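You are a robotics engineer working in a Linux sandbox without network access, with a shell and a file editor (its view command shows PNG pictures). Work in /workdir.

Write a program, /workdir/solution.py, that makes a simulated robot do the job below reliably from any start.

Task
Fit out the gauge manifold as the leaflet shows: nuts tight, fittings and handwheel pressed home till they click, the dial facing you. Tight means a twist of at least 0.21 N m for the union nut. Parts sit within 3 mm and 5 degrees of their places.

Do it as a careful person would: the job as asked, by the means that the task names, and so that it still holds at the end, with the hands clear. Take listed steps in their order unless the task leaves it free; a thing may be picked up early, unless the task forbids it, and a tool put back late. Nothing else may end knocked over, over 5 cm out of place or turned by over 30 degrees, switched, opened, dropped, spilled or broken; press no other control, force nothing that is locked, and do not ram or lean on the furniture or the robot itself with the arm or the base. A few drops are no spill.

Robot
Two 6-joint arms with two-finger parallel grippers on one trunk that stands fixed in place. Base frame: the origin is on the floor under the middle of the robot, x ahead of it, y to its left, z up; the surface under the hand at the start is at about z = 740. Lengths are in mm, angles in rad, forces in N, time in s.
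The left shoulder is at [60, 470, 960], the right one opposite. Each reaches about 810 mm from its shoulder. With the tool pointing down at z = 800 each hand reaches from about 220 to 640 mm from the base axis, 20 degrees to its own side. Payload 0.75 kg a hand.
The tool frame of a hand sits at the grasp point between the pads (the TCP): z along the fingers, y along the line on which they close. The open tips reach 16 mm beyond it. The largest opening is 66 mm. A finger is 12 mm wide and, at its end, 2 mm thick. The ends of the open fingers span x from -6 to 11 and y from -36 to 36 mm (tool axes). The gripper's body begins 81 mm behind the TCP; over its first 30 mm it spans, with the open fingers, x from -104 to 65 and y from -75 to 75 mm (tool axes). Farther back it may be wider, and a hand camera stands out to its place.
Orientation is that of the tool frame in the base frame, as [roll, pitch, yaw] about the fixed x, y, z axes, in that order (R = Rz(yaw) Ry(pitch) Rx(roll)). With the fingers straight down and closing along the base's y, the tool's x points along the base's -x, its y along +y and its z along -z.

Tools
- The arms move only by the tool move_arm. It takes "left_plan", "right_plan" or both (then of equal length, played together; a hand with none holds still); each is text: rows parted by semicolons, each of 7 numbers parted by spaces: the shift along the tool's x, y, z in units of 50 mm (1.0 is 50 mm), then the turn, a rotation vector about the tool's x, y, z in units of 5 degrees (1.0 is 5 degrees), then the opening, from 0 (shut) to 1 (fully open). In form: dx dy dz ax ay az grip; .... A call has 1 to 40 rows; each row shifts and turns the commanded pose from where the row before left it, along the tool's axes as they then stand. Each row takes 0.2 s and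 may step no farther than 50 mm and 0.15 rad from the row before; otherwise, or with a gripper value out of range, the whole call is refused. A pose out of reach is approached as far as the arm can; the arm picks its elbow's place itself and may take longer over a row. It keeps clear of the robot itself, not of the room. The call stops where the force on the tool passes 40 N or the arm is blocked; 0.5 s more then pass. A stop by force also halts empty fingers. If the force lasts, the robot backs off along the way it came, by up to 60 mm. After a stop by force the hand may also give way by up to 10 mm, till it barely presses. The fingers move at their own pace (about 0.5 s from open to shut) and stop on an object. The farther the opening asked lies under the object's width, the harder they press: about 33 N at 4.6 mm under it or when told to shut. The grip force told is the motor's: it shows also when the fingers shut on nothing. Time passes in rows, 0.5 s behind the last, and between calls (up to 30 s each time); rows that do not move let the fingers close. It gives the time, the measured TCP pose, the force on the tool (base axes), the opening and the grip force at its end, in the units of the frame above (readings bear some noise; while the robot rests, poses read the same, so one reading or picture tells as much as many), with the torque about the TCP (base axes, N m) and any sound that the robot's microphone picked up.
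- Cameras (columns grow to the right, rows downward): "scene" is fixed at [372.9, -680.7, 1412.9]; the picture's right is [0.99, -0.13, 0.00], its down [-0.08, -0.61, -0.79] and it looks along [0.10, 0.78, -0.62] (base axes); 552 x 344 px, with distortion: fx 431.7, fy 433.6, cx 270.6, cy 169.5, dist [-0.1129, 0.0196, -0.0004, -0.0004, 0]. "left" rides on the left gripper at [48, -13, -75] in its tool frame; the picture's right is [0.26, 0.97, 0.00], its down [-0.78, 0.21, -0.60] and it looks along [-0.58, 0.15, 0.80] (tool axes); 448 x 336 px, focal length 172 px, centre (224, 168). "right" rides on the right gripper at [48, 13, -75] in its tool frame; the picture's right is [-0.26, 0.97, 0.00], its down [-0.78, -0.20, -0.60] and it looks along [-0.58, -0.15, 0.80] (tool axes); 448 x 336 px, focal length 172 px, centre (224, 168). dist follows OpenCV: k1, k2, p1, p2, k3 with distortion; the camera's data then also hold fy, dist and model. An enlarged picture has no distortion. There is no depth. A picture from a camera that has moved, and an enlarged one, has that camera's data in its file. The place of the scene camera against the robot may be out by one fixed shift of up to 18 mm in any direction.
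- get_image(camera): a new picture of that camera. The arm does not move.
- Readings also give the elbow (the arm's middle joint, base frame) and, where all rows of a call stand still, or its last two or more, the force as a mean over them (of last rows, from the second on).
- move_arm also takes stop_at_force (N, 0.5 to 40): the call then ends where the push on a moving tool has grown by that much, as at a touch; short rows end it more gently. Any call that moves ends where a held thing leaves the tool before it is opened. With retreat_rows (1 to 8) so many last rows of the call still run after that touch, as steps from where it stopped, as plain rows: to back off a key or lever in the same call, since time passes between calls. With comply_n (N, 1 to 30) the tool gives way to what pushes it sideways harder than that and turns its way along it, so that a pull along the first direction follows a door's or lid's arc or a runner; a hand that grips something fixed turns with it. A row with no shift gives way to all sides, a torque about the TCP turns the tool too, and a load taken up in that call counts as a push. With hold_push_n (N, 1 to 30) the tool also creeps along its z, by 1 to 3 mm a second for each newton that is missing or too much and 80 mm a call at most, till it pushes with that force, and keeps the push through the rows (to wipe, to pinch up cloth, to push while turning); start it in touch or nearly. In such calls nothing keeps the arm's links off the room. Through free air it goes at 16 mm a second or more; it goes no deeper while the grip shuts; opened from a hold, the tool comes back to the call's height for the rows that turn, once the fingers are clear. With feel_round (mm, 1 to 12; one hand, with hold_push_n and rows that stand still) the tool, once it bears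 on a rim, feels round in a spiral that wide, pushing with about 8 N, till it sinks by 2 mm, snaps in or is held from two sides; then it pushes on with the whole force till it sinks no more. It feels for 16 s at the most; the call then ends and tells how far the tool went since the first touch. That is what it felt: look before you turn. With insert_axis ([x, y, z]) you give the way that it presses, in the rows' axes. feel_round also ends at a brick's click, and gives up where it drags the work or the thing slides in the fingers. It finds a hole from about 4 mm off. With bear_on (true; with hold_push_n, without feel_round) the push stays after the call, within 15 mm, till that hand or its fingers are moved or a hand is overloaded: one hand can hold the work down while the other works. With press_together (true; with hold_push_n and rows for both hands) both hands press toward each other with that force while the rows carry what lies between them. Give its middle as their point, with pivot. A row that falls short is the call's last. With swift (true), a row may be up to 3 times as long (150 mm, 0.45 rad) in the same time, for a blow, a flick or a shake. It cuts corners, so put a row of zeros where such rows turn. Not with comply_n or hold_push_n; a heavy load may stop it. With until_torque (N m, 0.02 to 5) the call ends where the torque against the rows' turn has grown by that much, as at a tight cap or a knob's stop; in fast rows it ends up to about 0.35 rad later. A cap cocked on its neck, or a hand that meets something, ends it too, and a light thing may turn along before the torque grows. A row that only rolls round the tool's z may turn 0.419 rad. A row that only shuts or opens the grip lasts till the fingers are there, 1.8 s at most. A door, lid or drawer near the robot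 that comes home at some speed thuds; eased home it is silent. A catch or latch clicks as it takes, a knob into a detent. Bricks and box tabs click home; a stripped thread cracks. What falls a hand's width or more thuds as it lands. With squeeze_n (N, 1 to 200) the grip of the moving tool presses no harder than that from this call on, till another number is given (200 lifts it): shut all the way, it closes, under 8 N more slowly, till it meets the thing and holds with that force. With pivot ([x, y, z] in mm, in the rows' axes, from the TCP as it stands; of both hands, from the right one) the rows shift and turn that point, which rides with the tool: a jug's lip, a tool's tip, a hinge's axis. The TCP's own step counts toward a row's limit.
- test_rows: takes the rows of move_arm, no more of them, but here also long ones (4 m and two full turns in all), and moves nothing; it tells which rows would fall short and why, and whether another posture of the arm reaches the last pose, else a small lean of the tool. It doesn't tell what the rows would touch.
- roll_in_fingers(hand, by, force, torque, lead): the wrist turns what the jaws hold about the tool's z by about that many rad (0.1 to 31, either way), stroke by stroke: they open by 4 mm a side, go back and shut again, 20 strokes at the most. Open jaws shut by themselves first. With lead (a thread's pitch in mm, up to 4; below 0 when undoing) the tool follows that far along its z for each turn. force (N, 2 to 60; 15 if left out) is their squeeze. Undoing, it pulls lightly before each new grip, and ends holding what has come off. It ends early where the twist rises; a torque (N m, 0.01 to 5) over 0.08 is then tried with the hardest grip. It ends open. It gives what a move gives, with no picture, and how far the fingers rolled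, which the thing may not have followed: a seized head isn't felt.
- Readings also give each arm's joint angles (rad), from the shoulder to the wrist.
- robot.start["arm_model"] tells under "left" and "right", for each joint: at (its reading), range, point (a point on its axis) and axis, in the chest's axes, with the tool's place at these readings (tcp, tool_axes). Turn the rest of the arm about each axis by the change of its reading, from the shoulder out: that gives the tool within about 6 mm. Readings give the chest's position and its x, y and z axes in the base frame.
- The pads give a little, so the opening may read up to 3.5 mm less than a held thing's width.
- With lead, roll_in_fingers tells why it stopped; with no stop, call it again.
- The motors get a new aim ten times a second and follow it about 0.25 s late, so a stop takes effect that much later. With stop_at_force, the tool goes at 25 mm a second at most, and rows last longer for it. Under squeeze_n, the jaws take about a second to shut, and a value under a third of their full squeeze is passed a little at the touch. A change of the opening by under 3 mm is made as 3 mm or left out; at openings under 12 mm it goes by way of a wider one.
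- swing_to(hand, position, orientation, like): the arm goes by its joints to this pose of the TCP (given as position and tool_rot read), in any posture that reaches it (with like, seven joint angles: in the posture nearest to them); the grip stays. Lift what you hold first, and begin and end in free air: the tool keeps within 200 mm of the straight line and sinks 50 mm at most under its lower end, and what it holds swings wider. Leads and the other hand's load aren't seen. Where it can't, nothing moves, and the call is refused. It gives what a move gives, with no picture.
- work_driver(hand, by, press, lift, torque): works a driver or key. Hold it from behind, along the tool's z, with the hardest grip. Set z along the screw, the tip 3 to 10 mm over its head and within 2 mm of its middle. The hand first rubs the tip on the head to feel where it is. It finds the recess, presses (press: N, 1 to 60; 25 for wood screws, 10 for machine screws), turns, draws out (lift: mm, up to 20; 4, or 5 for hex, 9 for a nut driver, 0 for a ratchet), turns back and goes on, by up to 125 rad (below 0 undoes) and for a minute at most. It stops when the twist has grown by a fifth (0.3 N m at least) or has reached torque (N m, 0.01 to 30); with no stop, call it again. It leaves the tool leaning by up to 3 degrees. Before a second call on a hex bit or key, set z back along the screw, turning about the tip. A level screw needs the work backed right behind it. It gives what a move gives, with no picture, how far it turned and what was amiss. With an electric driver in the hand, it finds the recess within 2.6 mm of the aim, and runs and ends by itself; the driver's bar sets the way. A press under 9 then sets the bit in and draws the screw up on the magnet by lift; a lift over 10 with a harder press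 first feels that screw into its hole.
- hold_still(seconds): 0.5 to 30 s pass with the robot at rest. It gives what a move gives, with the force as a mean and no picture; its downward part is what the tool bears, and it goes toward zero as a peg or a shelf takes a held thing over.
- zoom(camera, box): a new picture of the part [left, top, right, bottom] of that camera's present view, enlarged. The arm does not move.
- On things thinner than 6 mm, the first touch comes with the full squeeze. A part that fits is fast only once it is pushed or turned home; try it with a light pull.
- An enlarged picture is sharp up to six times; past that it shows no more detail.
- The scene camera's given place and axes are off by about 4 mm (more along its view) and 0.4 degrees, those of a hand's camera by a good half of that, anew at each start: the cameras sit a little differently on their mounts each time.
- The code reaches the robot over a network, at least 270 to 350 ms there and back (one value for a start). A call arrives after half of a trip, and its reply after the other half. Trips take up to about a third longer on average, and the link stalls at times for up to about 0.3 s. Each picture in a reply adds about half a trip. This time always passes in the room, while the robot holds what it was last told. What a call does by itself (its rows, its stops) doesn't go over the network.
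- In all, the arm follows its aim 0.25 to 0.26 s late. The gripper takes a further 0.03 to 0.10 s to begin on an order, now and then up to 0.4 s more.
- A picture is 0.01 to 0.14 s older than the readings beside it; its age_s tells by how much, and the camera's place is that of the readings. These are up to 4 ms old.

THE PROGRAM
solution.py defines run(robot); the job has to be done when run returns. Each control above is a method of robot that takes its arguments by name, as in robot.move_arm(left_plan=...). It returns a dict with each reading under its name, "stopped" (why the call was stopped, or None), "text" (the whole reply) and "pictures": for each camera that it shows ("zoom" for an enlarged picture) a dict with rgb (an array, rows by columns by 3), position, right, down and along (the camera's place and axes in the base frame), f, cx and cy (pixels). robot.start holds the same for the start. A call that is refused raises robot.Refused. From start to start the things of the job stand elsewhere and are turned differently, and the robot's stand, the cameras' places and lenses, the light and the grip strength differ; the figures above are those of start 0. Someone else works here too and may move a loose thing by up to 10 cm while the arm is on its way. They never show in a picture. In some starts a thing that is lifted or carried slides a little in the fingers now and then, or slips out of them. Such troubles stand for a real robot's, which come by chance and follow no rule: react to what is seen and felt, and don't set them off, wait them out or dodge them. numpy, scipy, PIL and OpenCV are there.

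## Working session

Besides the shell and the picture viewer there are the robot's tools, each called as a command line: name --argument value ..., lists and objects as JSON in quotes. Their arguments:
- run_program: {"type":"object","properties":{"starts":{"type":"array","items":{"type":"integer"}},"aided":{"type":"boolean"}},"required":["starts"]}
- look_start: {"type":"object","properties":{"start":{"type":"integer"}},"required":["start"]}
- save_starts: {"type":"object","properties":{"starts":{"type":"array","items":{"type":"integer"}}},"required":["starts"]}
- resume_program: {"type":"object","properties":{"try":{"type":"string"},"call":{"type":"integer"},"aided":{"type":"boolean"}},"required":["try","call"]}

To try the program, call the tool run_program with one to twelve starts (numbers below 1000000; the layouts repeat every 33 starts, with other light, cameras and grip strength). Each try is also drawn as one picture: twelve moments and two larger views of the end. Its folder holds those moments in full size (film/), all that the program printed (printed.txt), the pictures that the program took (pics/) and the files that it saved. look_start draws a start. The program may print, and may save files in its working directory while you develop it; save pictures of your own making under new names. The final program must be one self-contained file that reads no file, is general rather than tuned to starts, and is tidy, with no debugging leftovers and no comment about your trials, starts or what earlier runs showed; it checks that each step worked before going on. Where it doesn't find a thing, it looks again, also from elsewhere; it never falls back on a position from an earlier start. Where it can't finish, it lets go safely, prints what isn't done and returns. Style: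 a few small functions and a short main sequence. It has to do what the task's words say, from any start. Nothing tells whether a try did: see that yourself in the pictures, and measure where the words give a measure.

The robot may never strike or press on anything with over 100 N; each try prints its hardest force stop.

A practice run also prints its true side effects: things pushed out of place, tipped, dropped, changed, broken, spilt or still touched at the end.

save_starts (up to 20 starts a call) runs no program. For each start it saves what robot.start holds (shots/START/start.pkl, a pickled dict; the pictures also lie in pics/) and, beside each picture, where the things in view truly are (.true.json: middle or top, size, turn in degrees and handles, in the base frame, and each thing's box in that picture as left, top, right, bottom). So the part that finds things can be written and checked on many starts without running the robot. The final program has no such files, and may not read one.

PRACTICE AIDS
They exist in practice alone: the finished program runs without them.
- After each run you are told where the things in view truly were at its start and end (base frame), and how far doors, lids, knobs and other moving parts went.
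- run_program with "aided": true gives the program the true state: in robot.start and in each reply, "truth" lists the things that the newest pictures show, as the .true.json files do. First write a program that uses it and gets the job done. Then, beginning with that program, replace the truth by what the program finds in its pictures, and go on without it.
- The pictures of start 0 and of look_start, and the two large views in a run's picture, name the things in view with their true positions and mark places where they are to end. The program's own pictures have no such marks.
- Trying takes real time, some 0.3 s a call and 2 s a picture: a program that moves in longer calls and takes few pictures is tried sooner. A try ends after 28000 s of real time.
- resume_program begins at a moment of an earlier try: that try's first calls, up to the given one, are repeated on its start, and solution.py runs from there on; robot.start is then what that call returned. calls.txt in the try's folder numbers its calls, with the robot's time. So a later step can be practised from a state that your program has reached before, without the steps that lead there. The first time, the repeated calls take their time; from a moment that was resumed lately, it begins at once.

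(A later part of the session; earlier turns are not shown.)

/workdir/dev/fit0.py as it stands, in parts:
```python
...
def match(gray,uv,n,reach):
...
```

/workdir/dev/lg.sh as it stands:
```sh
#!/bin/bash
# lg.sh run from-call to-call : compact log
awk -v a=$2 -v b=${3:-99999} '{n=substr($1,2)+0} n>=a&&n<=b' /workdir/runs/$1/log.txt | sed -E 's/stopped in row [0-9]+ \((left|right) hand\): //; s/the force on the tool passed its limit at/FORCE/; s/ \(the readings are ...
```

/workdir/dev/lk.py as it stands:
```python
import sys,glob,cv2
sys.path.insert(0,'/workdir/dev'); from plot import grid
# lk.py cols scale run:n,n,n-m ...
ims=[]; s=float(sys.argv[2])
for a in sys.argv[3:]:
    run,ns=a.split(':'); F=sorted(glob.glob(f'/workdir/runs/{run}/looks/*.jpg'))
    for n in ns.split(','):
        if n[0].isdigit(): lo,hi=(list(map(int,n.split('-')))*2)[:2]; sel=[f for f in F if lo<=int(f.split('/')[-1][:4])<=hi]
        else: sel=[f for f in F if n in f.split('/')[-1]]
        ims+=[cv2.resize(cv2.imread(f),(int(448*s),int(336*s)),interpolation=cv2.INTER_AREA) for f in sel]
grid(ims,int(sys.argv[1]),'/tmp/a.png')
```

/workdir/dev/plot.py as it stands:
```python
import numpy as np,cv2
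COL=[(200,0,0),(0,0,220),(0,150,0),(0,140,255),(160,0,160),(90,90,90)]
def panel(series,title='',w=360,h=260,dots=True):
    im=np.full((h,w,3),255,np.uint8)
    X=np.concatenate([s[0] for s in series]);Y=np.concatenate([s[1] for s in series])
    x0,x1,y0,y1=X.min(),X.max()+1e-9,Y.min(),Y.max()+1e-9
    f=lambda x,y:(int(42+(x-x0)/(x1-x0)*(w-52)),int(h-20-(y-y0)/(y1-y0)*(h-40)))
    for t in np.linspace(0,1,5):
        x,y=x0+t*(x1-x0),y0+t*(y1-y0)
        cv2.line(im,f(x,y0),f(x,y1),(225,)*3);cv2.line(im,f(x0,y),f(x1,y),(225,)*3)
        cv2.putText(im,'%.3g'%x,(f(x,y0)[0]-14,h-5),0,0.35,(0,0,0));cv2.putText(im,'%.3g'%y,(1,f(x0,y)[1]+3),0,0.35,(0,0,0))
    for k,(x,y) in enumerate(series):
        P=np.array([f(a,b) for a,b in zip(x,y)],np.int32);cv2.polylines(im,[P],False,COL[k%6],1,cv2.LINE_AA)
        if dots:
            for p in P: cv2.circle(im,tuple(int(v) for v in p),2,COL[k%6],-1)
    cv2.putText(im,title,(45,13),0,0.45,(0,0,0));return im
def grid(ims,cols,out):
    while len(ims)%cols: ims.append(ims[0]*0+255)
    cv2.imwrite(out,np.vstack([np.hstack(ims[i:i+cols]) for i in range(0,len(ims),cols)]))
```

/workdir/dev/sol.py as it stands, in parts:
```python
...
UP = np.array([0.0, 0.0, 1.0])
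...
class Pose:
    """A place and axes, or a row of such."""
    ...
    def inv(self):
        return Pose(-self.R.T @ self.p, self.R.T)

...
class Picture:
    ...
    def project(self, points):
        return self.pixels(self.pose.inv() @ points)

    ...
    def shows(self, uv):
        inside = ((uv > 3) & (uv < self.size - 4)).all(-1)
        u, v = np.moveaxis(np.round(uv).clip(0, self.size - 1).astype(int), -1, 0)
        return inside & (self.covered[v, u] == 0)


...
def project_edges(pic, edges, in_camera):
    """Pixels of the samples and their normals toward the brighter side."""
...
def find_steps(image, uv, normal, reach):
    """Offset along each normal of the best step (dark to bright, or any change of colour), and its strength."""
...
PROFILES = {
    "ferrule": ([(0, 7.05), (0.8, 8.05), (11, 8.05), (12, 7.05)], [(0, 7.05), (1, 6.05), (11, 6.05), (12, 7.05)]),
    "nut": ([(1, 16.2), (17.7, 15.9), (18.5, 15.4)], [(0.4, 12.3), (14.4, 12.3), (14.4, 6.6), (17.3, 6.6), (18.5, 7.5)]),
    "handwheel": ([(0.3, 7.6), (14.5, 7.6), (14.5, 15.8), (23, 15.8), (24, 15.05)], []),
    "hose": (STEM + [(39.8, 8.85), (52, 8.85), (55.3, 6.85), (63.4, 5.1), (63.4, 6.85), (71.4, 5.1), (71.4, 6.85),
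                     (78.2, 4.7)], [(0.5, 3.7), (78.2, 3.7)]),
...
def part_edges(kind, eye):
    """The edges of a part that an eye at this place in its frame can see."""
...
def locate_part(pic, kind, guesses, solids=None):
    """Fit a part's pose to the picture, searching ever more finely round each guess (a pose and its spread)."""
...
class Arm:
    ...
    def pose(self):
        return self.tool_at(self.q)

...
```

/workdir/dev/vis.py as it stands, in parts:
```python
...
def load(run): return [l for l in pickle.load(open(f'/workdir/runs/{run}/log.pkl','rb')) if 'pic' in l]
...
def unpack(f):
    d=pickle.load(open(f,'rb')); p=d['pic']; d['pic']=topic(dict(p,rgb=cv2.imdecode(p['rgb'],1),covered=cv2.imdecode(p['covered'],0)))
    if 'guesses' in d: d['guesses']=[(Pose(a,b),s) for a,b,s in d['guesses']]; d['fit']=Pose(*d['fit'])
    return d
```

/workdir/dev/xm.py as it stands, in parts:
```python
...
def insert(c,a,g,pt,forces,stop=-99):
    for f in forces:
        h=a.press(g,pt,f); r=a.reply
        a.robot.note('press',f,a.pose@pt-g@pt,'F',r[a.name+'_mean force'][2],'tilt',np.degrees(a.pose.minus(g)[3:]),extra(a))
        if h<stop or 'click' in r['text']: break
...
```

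View /tmp/a.png

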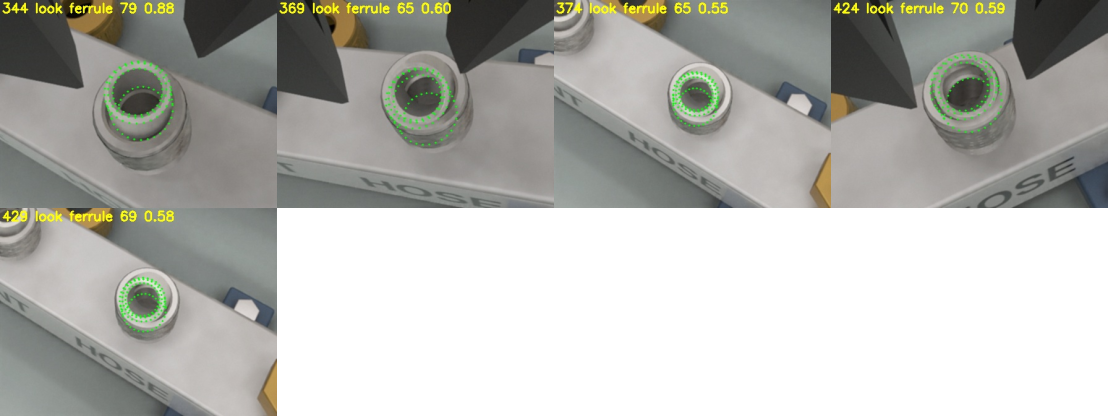

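```bash
cd /workdir/dev; cat > t_share.py <<'E'
import re,glob,sys,collections,numpy as np
D=collections.defaultdict(list)
for f in sorted(glob.glob('/workdir/runs/%s_*/log.txt'%sys.argv[1])):
    for l in open(f):
        m=re.match(r'#(\d+) look (\w+) n(\d+) s([\d.]+) (\w+) at \[(.*?)\].*tilt ([\d.]+)',l)
        if m:
            p=eval(m[6]); place='port' if p[2]>30 and abs(p[0])<12 else 'rack' if abs(p[0]-110)<5 and m[2] in('hose','vent','dial','sensor') else 'bench'
            D[m[2],place,'up' if float(m[7])<20 else 'lying'].append((float(m[4]),int(m[3]),f.split('/')[3].replace('_start','/')+':'+m[1]))
for k in sorted(D):
    v=sorted(D[k]); s=np.array([x[0] for x in v]); print(k,len(v),np.percentile(s,[5,25,50]).round(2),' '.join('%.2f(%d)%s'%x for x in [x for x in v if .45<x[0]<.76 and '034/0' not in x[2]][:9]))
E
python3 t_share.py '03[134]'; ./lg.sh 034_start0 470 | grep -E "CARRY|carried|push" | cut -c1-150 | tail -32 | head -14
```

```text
('dial', 'bench', 'lying') 7 [0.75 0.82 0.83] 0.72(107)033/19:573
('dial', 'port', 'up') 28 [0.69 0.83 0.87] 0.66(64)033/19:916 0.67(65)033/2:926 0.72(128)034/19:1242
('dial', 'rack', 'up') 29 [0.69 0.73 0.82] 0.51(50)031/1:289 0.68(90)031/1:988 0.70(92)033/2:587 0.71(94)031/1:347 0.72(95)031/1:808 0.73(72)033/19:537 0.73(96)031/1:418 0.73(96)031/2:806 0.75(74)031/2:471
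('ferrule', 'bench', 'lying') 17 [0.07 0.11 0.23] 
('ferrule', 'bench', 'up') 132 [0.15 0.87 0.92] 0.64(34)033/19:164 0.71(20)033/16:202 0.73(86)034/19:203 0.74(87)031/4:187 0.75(54)033/6:54 0.75(89)033/19:169
('ferrule', 'port', 'up') 156 [0.56 0.66 0.84] 0.73(66)031/4:142
('handwheel', 'bench', 'lying') 16 [0.64 0.65 0.72] 0.63(106)034/13:1158 0.64(113)034/17:110 0.64(113)034/18:104 0.65(106)034/18:76 0.65(117)034/18:108 0.65(123)034/18:130 0.66(110)034/17:85 0.69(121)034/17:81 0.75(126)034/17:143
('handwheel', 'bench', 'up') 40 [0.   0.73 0.78] 0.50(90)034/13:1117 0.52(93)034/13:1121 0.54(97)034/13:1152 0.55(83)034/13:1144 0.56(102)034/13:1135 0.70(121)034/17:52 0.74(124)033/8:1056 0.74(124)033/8:1076 0.74(128)031/0:996
('handwheel', 'port', 'up') 22 [0.75 0.77 0.79] 0.72(113)033/19:1025 0.75(123)031/4:968
('hose', 'port', 'up') 31 [0.73 0.81 0.84] 0.69(101)033/8:798 0.73(109)031/14:720 0.73(109)033/12:786 0.74(109)033/12:811 0.74(110)033/8:820 0.75(109)031/4:700
('hose', 'rack', 'up') 17 [0.74 0.78 0.82] 0.74(115)033/8:734 0.74(116)031/4:637 0.75(117)033/16:724
('nut', 'bench', 'lying') 12 [0.65 0.66 0.69] 0.64(88)034/7:833 0.65(86)034/7:904 0.65(114)034/7:574 0.67(42)034/7:307 0.68(118)034/7:407 0.68(119)034/7:311 0.70(97)034/17:266 0.72(100)034/18:280 0.73(99)034/7:925
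('nut', 'bench', 'up') 116 [0.26 0.83 0.86] 0.47(88)031/2:453 0.49(85)031/2:461 0.53(103)031/2:467 0.55(107)034/7:899 0.62(119)034/7:895 0.72(13)033/8:572
('nut', 'port', 'up') 161 [0.82 0.86 0.88] 0.56(70)034/7:867 0.75(129)033/6:598
('sensor', 'bench', 'lying') 4 [0.9  0.92 0.94] 
('sensor', 'port', 'up') 20 [0.73 0.88 0.92] 0.73(122)033/8:1051 0.73(124)031/14:941
('sensor', 'rack', 'up') 17 [0.88 0.91 0.94] 
('vent', 'port', 'up') 24 [0.78 0.88 0.92] 0.73(69)033/12:874
('vent', 'rack', 'up') 17 [0.83 0.87 0.91] 
#1103 push False 13.0@0/0.7 13.0@0/0.7 12.5@1/0.5 12.6@1/0.5 12.5@2/0.5 12.9@3/0.3
#1119 push True 0.5@0/1.1 0.1@0/1.0 0.3@0/1.0 0.2@1/1.1 0.2@2/0.6
#1123 CARRY handwheel [-150.0,-10.0,0.0] tilt 0 right cost 65 cant 16 tool 16/0 reach 512/522 to [0.0,-140.0,49.5]
#1146 push False 13.4@0/0.5 13.5@0/0.2 13.3@1/0.1 13.0@2/0.2 12.9@3/0.1
#1160 push False 13.4@0/0.9 13.4@0/0.9 13.2@1/0.3 13.5@2/0.5 13.4@3/0.7
#1175 push False 13.6@0/0.2 13.3@0/0.5 13.3@1/0.4 13.3@2/0.5 13.4@3/0.3
#1195 push False 13.2@0/0.7 13.2@0/0.7 13.5@1/0.1 13.4@2/0.2 12.9@3/0.2 12.9@3/0.2
#1214 push False 14.4@0/0.6 13.2@1/0.6 13.3@1/0.5 13.0@2/0.5 13.1@3/0.2
#1227 push False 13.3@0/0.9 13.2@0/0.8 13.2@1/0.8 13.2@2/0.8 13.4@3/0.7
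#1241 push False 13.4@0/0.5 13.3@0/0.5 13.1@1/0.7 13.2@2/0.9 13.3@3/0.4
#1251 push False 15.0@0/0.4 13.1@1/1.0 13.2@1/0.8 13.2@2/0.4 13.2@3/0.4
#1265 push False 15.3@0/0.3 15.3@1/0.2 13.4@2/0.9 13.1@2/1.9 13.1@3/1.8
#1280 push False 13.9@0/1.0 13.9@0/1.7 13.1@1/0.8 13.0@1/0.8 13.0@2/0.8 13.2@3/0.7
#1295 push False 13.2@0/0.4 13.2@0/0.4 13.2@1/0.4 13.2@2/0.3 13.2@3/0.1
```

```bash
cd /workdir/dev; python3 lk.py 4 0.72 034_start7:311,407,904,925 034_start17:266,110,85,143 034_start18:280,130 034_start7:895,899
```

```text
(no output)
```

View /tmp/a.png

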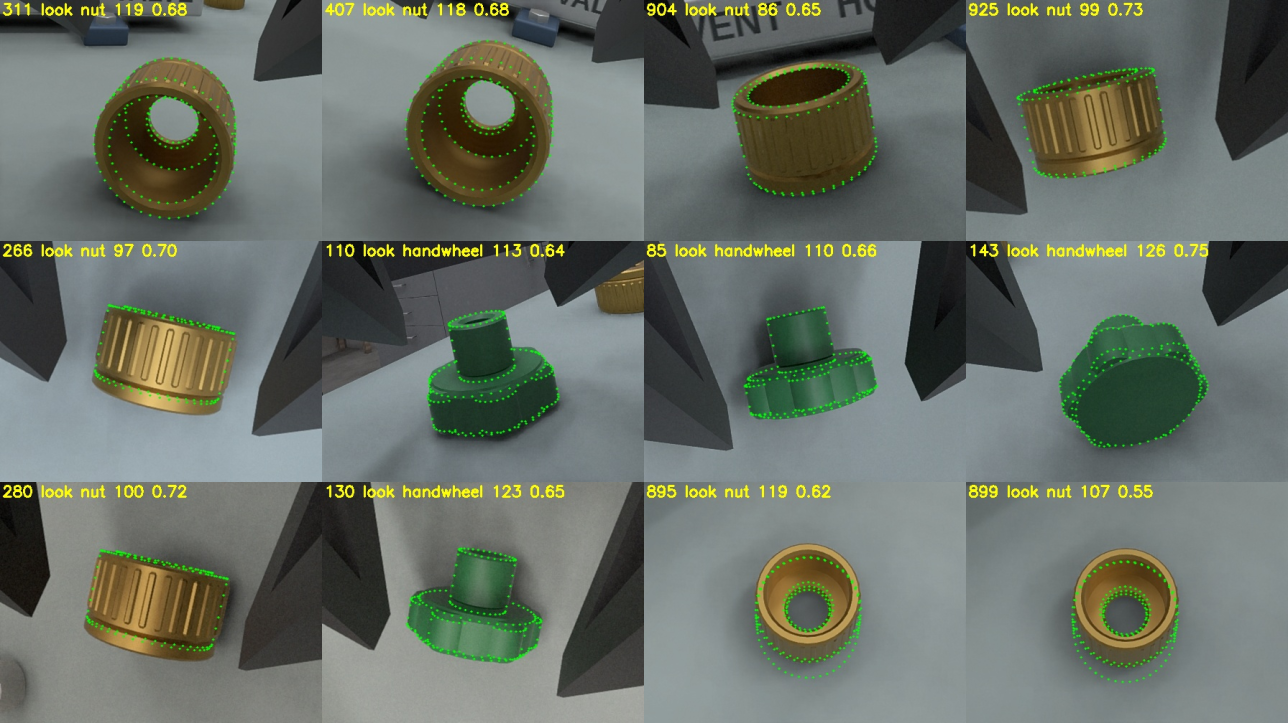

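```bash
cd /workdir/dev; cat vis.py | head -40; cat > /tmp/q5.py <<'E'
import sys,glob; sys.path.insert(0,'/workdir/dev')
from vis import *
from plot import grid
ims=[]
for r,n in (('034_start7',407),('034_start7',895),('034_start18',280),('034_start7',904),('034_start17',110),('034_start18',130)):
    d=pickle.load(open([f for f in glob.glob(f'/workdir/runs/{r}/looks/{n:04d}_*.pkl') if 'wide' not in f][0],'rb'))
    im=cv2.imdecode(d['pic']['rgb'],1)[...,::-1]; im=(255*(im/255.)**0.65).astype(np.uint8); P=d['pic']; c=Pose(P['p'],P['R']).inv()@(Pose(*d['fit'])@(UP*10)); u,v=(P['centre']+P['f']*c[:2]/c[2]).astype(int); h=int(P['f']*23/c[2])
    im=cv2.copyMakeBorder(im,200,200,200,200,0)[v+200-h:v+200+h,u+200-h:u+200+h]
    ims.append(cv2.resize(cv2.rotate(im,cv2.ROTATE_180),(430,430),interpolation=cv2.INTER_CUBIC))
grid(ims,3,'/tmp/a.png')
E
python3 /tmp/q5.py
```

```text
import pickle,cv2,numpy as np,sys
sys.path.insert(0,'/workdir/dev')
from sol import *
import sol
from plot import grid
np.set_printoptions(precision=2,suppress=True,linewidth=170)
def load(run): return [l for l in pickle.load(open(f'/workdir/runs/{run}/log.pkl','rb')) if 'pic' in l]
def topic(d):
    p=Picture(dict(rgb=d['rgb'],f=d['f'],cx=d['centre'][0]+.5,cy=d['centre'][1]+.5,right=d['R'][:,0],down=d['R'][:,1],along=d['R'][:,2],position=d['p']))
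    p.covered=d['covered']; return p
def draw(pic,items,text='',s=1.0,crop=None,rot=True):
    im=(255*(pic.rgb[...,::-1]/255.)**0.7).astype(np.uint8); im=cv2.resize(im,None,fx=s,fy=s,interpolation=cv2.INTER_AREA if s<1 else cv2.INTER_CUBIC)
    for kind,pose,col in items:
        e=part_edges(kind,pose.inv()@pic.pose.p); uv=pic.project(pose@e[:,0]); uv=uv[pic.shows(uv)]
        for u,v in (uv+.5)*s-.5: cv2.circle(im,(int(u*16),int(v*16)),14,col,-1,cv2.LINE_AA,4)
    if rot: im=cv2.rotate(im,cv2.ROTATE_180)
    if crop: im=im[:,int(crop[0]*s):int(crop[1]*s)].copy()
    cv2.putText(im,text,(3,12),0,0.42,(0,255,255)); return im
NAMES={'nozzle':'hose','fitting':'vent','gauge':'dial'}
def kind_of(n): n=n.split()[-1]; return NAMES.get(n,n)
def unpack(f):
    d=pickle.load(open(f,'rb')); p=d['pic']; d['pic']=topic(dict(p,rgb=cv2.imdecode(p['rgb'],1),covered=cv2.imdecode(p['covered'],0)))
    if 'guesses' in d: d['guesses']=[(Pose(a,b),s) for a,b,s in d['guesses']]; d['fit']=Pose(*d['fit'])
    return d
```

View /tmp/a.png

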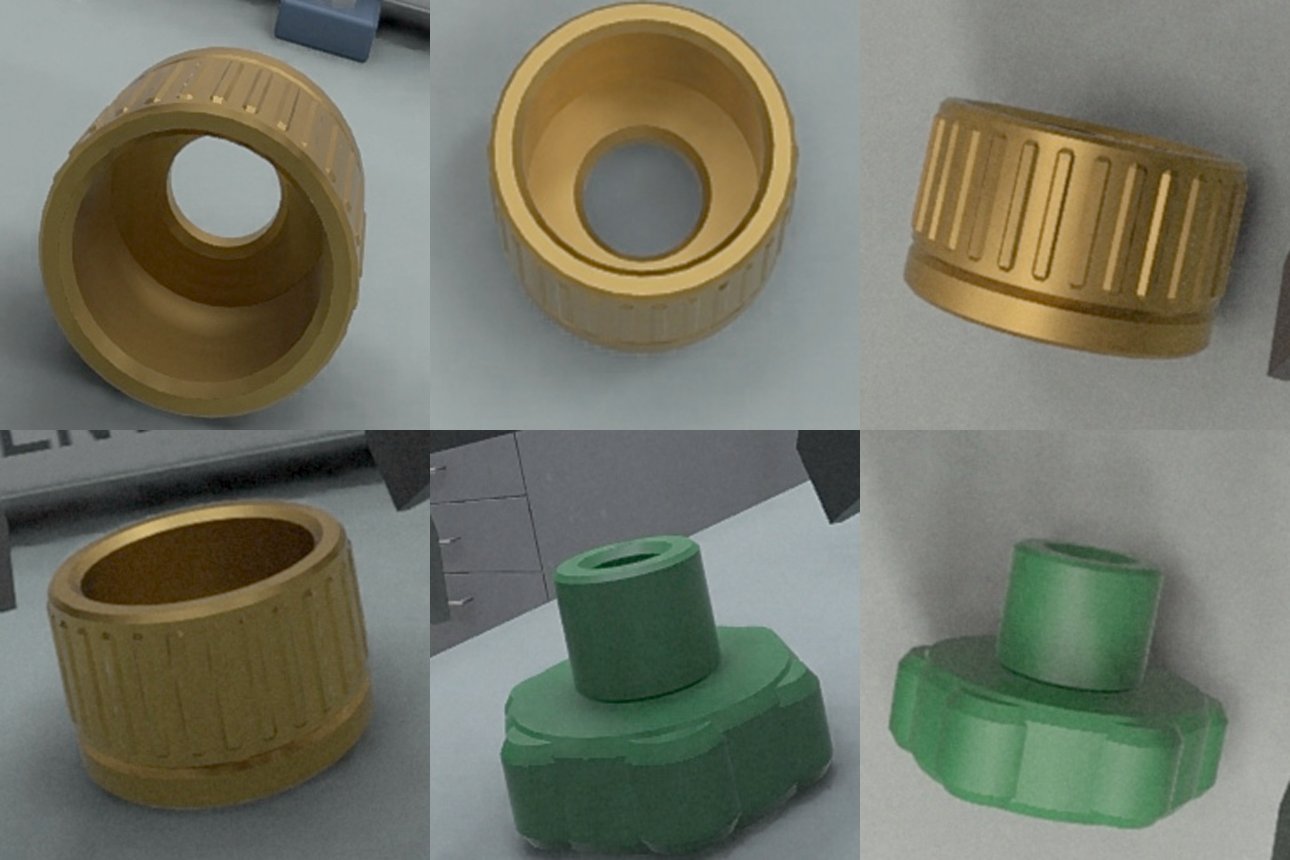

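```bash
cd /workdir/dev; cat > t_prof.py <<'E'
import sys,glob,re,time; sys.path.insert(0,'/workdir/dev')
from vis import *
import collections
def collect(kind):
    C=collections.defaultdict(list)
    for f in sorted(glob.glob('/workdir/runs/03[34]_*/log.txt')):
        run=f.split('/')[3]
        if run in('034_start0','034_start13','034_start15'): continue
        for l in open(f):
            m=re.match(r'#(\d+) (look|hand) %s n(\d+) s([\d.]+)'%kind,l)
            if m and float(m[4])>0.6 and int(m[3])>60:
                p=f'/workdir/runs/{run}/looks/{int(m[1]):04d}_{m[2]}_{kind}.pkl'; d=pickle.load(open(p,'rb')); z=d['fit'][1][2,2]
                if run=='034_start7' and m[1]=='895': continue
                C[m[2],'up' if z>.9 else 'down' if z<-.9 else 'side'].append(p)
    rng=np.random.default_rng(0)
    return {k:[unpack(p) for p in rng.permutation(v)[:10]] for k,v in C.items()}
def evaluate(C,kind):
    out=''
    for k,v in sorted(C.items()):
        F=[locate_part(d['pic'],kind,d['guesses'],d['solids']) for d in v]; s=np.array([f.share for f in F]); mv=[np.linalg.norm(f.pose.p-d['fit'].p) for f,d in zip(F,v)]
        out+='%s/%s(%d) %.2f min %.2f mv %.1f | '%(*k,len(v),s.mean(),s.min(),max(mv))
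    return out
def rings(C,kind):
    """per ring: share of good samples and mean signed offset (dz,dr least squares)"""
    R=collections.defaultdict(list)
    for k,v in C.items():
        for d in v:
            pic=d['pic']; f=locate_part(pic,kind,d['guesses'],d['solids']); e=part_edges(kind,f.pose.inv()@pic.pose.p)
            uv,n=project_edges(pic,e,pic.pose.inv()@f.pose); fin=1.5*np.sqrt(pic.f/172); off,st=find_steps(pic.colour,uv,n,1.5*fin); P=e[:,0]; r=np.hypot(P[:,0],P[:,1])
            jz=((pic.project(f.pose@(P+.1*UP))-uv)*n).sum(1)*10; jr=((pic.project(f.pose@(P+.1*P*[1,1,0]/r[:,None]))-uv)*n).sum(1)*10
            for i in np.nonzero(pic.shows(uv))[0]:
                key=(round(P[i,2],1),round(r[i],1)) if abs(e[i,1,2])<.1 else 'side'
                R[key].append((st[i]>.0125 and abs(off[i])<.5*fin,st[i]>.0125,off[i],jz[i],jr[i]))
    for key in sorted(R,key=str):
        a=np.array(R[key],float)
        if len(a)>40:
            g=a[a[:,1]>0]; print(key,len(a),'good %.2f strong %.2f'%(a[:,0].mean(),a[:,1].mean()),'dz,dr',np.linalg.lstsq(g[:,3:],g[:,2],rcond=None)[0])
if __name__=='__main__':
    kind=sys.argv[1]; C=collect(kind); print(evaluate(C,kind),flush=True)
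    for p in sys.argv[2:]:
        PROFILES[kind]=eval(p); print(p,'\n',evaluate(C,kind),flush=True)
    rings(C,kind)
E
export OMP_NUM_THREADS=1 OPENBLAS_NUM_THREADS=1; python3 t_prof.py nut "([(0,15.1),(1,16.1),(17.7,15.9),(18.5,15.4)],[(0,13.2),(1,12.3),(14.4,12.3),(14.4,7.5),(15.4,6.6),(17.3,6.6),(18.5,7.5)])" "([(0,15.1),(1,16.1),(14.2,16.1),(14.9,15.3),(15.6,15.9),(17.7,15.9),(18.5,15.4)],[(0,13.2),(1,12.3),(14.4,12.3),(14.4,7.5),(15.4,6.6),(17.3,6.6),(18.5,7.5)])" > /tmp/p1.txt & python3 t_prof.py handwheel "([(0,7),(0.7,7.6),(14.5,7.6),(14.5,15),(15.3,15.8),(23,15.8),(24,15.05)],[(0,4.8),(0.8,4),(12,4)])" > /tmp/p2.txt; wait; cat /tmp/p1.txt /tmp/p2.txt
```

```text
hand/down(10) 0.69 min 0.64 mv 0.2 | hand/side(10) 0.75 min 0.64 mv 1.4 | hand/up(10) 0.85 min 0.79 mv 0.1 | look/down(1) 0.67 min 0.67 mv 0.1 | look/side(10) 0.72 min 0.61 mv 7.4 | look/up(10) 0.87 min 0.74 mv 0.1 | 
([(0,15.1),(1,16.1),(17.7,15.9),(18.5,15.4)],[(0,13.2),(1,12.3),(14.4,12.3),(14.4,7.5),(15.4,6.6),(17.3,6.6),(18.5,7.5)]) 
 hand/down(10) 0.72 min 0.67 mv 1.4 | hand/side(10) 0.76 min 0.70 mv 5.2 | hand/up(10) 0.88 min 0.83 mv 0.7 | look/down(1) 0.70 min 0.70 mv 1.3 | look/side(10) 0.74 min 0.65 mv 6.2 | look/up(10) 0.88 min 0.73 mv 0.4 | 
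([(0,15.1),(1,16.1),(14.2,16.1),(14.9,15.3),(15.6,15.9),(17.7,15.9),(18.5,15.4)],[(0,13.2),(1,12.3),(14.4,12.3),(14.4,7.5),(15.4,6.6),(17.3,6.6),(18.5,7.5)]) 
 hand/down(10) 0.72 min 0.60 mv 1.4 | hand/side(10) 0.70 min 0.57 mv 16.2 | hand/up(10) 0.81 min 0.75 mv 0.9 | look/down(1) 0.68 min 0.68 mv 0.6 | look/side(10) 0.70 min 0.62 mv 6.2 | look/up(10) 0.83 min 0.75 mv 0.4 | 
(np.float64(0.0), np.float64(13.2)) 837 good 0.84 strong 1.00 dz,dr [-0.01  0.04]
(np.float64(0.0), np.float64(15.1)) 924 good 0.81 strong 1.00 dz,dr [-0.02  0.06]
(np.float64(1.0), np.float64(12.3)) 734 good 0.85 strong 0.99 dz,dr [0.13 0.05]
(np.float64(1.0), np.float64(16.1)) 1208 good 0.43 strong 0.96 dz,dr [-0.1  -0.21]
(np.float64(14.2), np.float64(16.1)) 871 good 0.66 strong 0.99 dz,dr [0.02 0.02]
(np.float64(14.4), np.float64(12.3)) 313 good 0.74 strong 0.99 dz,dr [-0.13  0.11]
(np.float64(14.4), np.float64(7.5)) 522 good 0.57 strong 0.99 dz,dr [ 0.41 -0.17]
(np.float64(14.9), np.float64(15.3)) 285 good 0.41 strong 0.99 dz,dr [-0.15  0.14]
(np.float64(15.4), np.float64(6.6)) 781 good 0.65 strong 0.99 dz,dr [ 0.19 -0.01]
(np.float64(15.6), np.float64(15.9)) 745 good 0.45 strong 0.99 dz,dr [-0.25  0.01]
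(np.float64(17.3), np.float64(6.6)) 864 good 0.79 strong 1.00 dz,dr [-0.01 -0.02]
(np.float64(17.7), np.float64(15.9)) 1150 good 0.65 strong 0.98 dz,dr [ 0.14 -0.11]
(np.float64(18.5), np.float64(15.4)) 1229 good 0.77 strong 0.99 dz,dr [0.01 0.1 ]
(np.float64(18.5), np.float64(7.5)) 812 good 0.88 strong 1.00 dz,dr [ 0.06 -0.07]
side 318 good 0.80 strong 0.97 dz,dr [-3.31e+10 -7.55e-02]
hand/down(4) 0.70 min 0.64 mv 0.7 | hand/side(9) 0.73 min 0.57 mv 0.4 | hand/up(10) 0.77 min 0.72 mv 0.2 | look/down(4) 0.69 min 0.65 mv 0.2 | look/side(10) 0.73 min 0.61 mv 0.1 | look/up(10) 0.77 min 0.72 mv 0.1 | 
([(0,7),(0.7,7.6),(14.5,7.6),(14.5,15),(15.3,15.8),(23,15.8),(24,15.05)],[(0,4.8),(0.8,4),(12,4)]) 
 hand/down(4) 0.70 min 0.62 mv 1.7 | hand/side(9) 0.71 min 0.60 mv 1.3 | hand/up(10) 0.76 min 0.68 mv 0.7 | look/down(4) 0.61 min 0.54 mv 0.6 | look/side(10) 0.70 min 0.60 mv 1.3 | look/up(10) 0.77 min 0.73 mv 0.3 | 
(np.float64(0.0), np.float64(4.8)) 276 good 0.69 strong 1.00 dz,dr [-0.02  0.15]
(np.float64(0.0), np.float64(7.0)) 424 good 0.59 strong 0.97 dz,dr [0.14 0.17]
(np.float64(0.7), np.float64(7.6)) 457 good 0.72 strong 0.99 dz,dr [-0.02  0.03]
(np.float64(0.8), np.float64(4.0)) 148 good 0.43 strong 0.99 dz,dr [0.35 0.02]
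(np.float64(12.0), np.float64(4.0)) 44 good 0.80 strong 1.00 dz,dr [0.21 0.09]
(np.float64(14.5), np.float64(15.0)) 517 good 0.46 strong 0.96 dz,dr [-0.02  0.07]
(np.float64(14.5), np.float64(7.6)) 208 good 0.44 strong 1.00 dz,dr [-0.05 -0.03]
(np.float64(15.3), np.float64(15.8)) 592 good 0.59 strong 0.99 dz,dr [-0.1   0.03]
(np.float64(15.5), np.float64(16.1)) 41 good 0.80 strong 1.00 dz,dr [-0.16 -0.04]
(np.float64(15.5), np.float64(16.4)) 41 good 0.85 strong 0.98 dz,dr [0.13 0.06]
(np.float64(15.5), np.float64(16.5)) 41 good 0.76 strong 1.00 dz,dr [-0.13 -0.14]
(np.float64(15.5), np.float64(16.9)) 42 good 0.83 strong 1.00 dz,dr [-0.08 -0.05]
(np.float64(15.5), np.float64(17.1)) 52 good 0.79 strong 1.00 dz,dr [-0.18 -0.03]
(np.float64(15.5), np.float64(17.2)) 82 good 0.87 strong 1.00 dz,dr [-0.11 -0.03]
(np.float64(15.5), np.float64(17.4)) 46 good 0.83 strong 1.00 dz,dr [-0.02  0.01]
(np.float64(15.5), np.float64(17.5)) 92 good 0.84 strong 1.00 dz,dr [-0.02  0.  ]
(np.float64(15.5), np.float64(17.6)) 84 good 0.85 strong 1.00 dz,dr [-0.09 -0.04]
(np.float64(15.5), np.float64(17.7)) 122 good 0.88 strong 0.99 dz,dr [-0.07 -0.02]
(np.float64(15.5), np.float64(17.8)) 148 good 0.83 strong 0.97 dz,dr [-0.01 -0.  ]
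(np.float64(22.5), np.float64(16.1)) 46 good 0.83 strong 1.00 dz,dr [ 0.04 -0.  ]
(np.float64(22.5), np.float64(16.2)) 44 good 0.84 strong 1.00 dz,dr [-0.06 -0.02]
(np.float64(22.5), np.float64(16.4)) 60 good 0.75 strong 0.98 dz,dr [0.14 0.06]
(np.float64(22.5), np.float64(16.5)) 56 good 0.80 strong 0.98 dz,dr [ 0.1  -0.03]
(np.float64(22.5), np.float64(16.6)) 57 good 0.84 strong 1.00 dz,dr [ 0.05 -0.  ]
(np.float64(22.5), np.float64(16.7)) 47 good 0.83 strong 0.96 dz,dr [ 0.06 -0.02]
(np.float64(22.5), np.float64(16.9)) 61 good 0.75 strong 0.98 dz,dr [0.02 0.06]
(np.float64(22.5), np.float64(17.0)) 54 good 0.85 strong 1.00 dz,dr [ 0.05 -0.04]
(np.float64(22.5), np.float64(17.1)) 60 good 0.83 strong 1.00 dz,dr [0.09 0.04]
(np.float64(22.5), np.float64(17.2)) 122 good 0.84 strong 1.00 dz,dr [ 0.06 -0.  ]
(np.float64(22.5), np.float64(17.3)) 55 good 0.84 strong 0.98 dz,dr [-0.03  0.04]
(np.float64(22.5), np.float64(17.4)) 65 good 0.78 strong 1.00 dz,dr [0.07 0.03]
(np.float64(22.5), np.float64(17.5)) 121 good 0.81 strong 0.99 dz,dr [-0.03  0.  ]
(np.float64(22.5), np.float64(17.6)) 125 good 0.70 strong 0.99 dz,dr [ 0.04 -0.  ]
(np.float64(22.5), np.float64(17.7)) 183 good 0.81 strong 1.00 dz,dr [0.03 0.02]
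(np.float64(22.5), np.float64(17.8)) 214 good 0.82 strong 1.00 dz,dr [0.03 0.01]
(np.float64(23.0), np.float64(15.8)) 1050 good 0.62 strong 0.97 dz,dr [0.02 0.  ]
(np.float64(24.0), np.float64(15.0)) 1384 good 0.55 strong 0.97 dz,dr [ 0.21 -0.08]
side 392 good 0.78 strong 1.00 dz,dr [-1.99e+09  1.01e-02]
```

```bash
cd /workdir/dev; ls; wc -l src/*
```

```text
__pycache__
armfit.py
build.py
bun3.py
bundle.py
bundle2.py
circ.py
ck.py
e1.py
e10.py
e2.py
e3.py
e4.py
e5.py
e6.py
e7.py
e8.py
e9.py
ed.py
fing.py
fit0.py
fit1.py
fric.py
lg.sh
lib0.py
lk.py
mkx.py
mont.py
par.sh
plot.py
sect.sh
show.py
sol.py
sp.py
spyread.py
src
src_031
src_033
src_v1
stiff.py
t_cal.py
t_cov.py
t_cov2.py
t_dry.py
t_fer.py
t_fit.py
t_h3.py
t_hard.py
t_hard2.py
t_loc.py
t_loose.py
t_plan.py
t_prof.py
t_reach.py
t_rng.py
t_seed.py
t_share.py
t_sim.py
t_x.py
unwarp.py
vis.py
x_body.py
xe.py
xh.py
xk.py
xm.py
xs.py
xt.py
  276 src/10_geometry.py
  252 src/20_vision.py
  165 src/25_parts.py
  295 src/30_arm.py
  203 src/40_cell.py
  326 src/45_plan.py
  252 src/50_moves.py
   63 src/60_main.py
 1832 total
```

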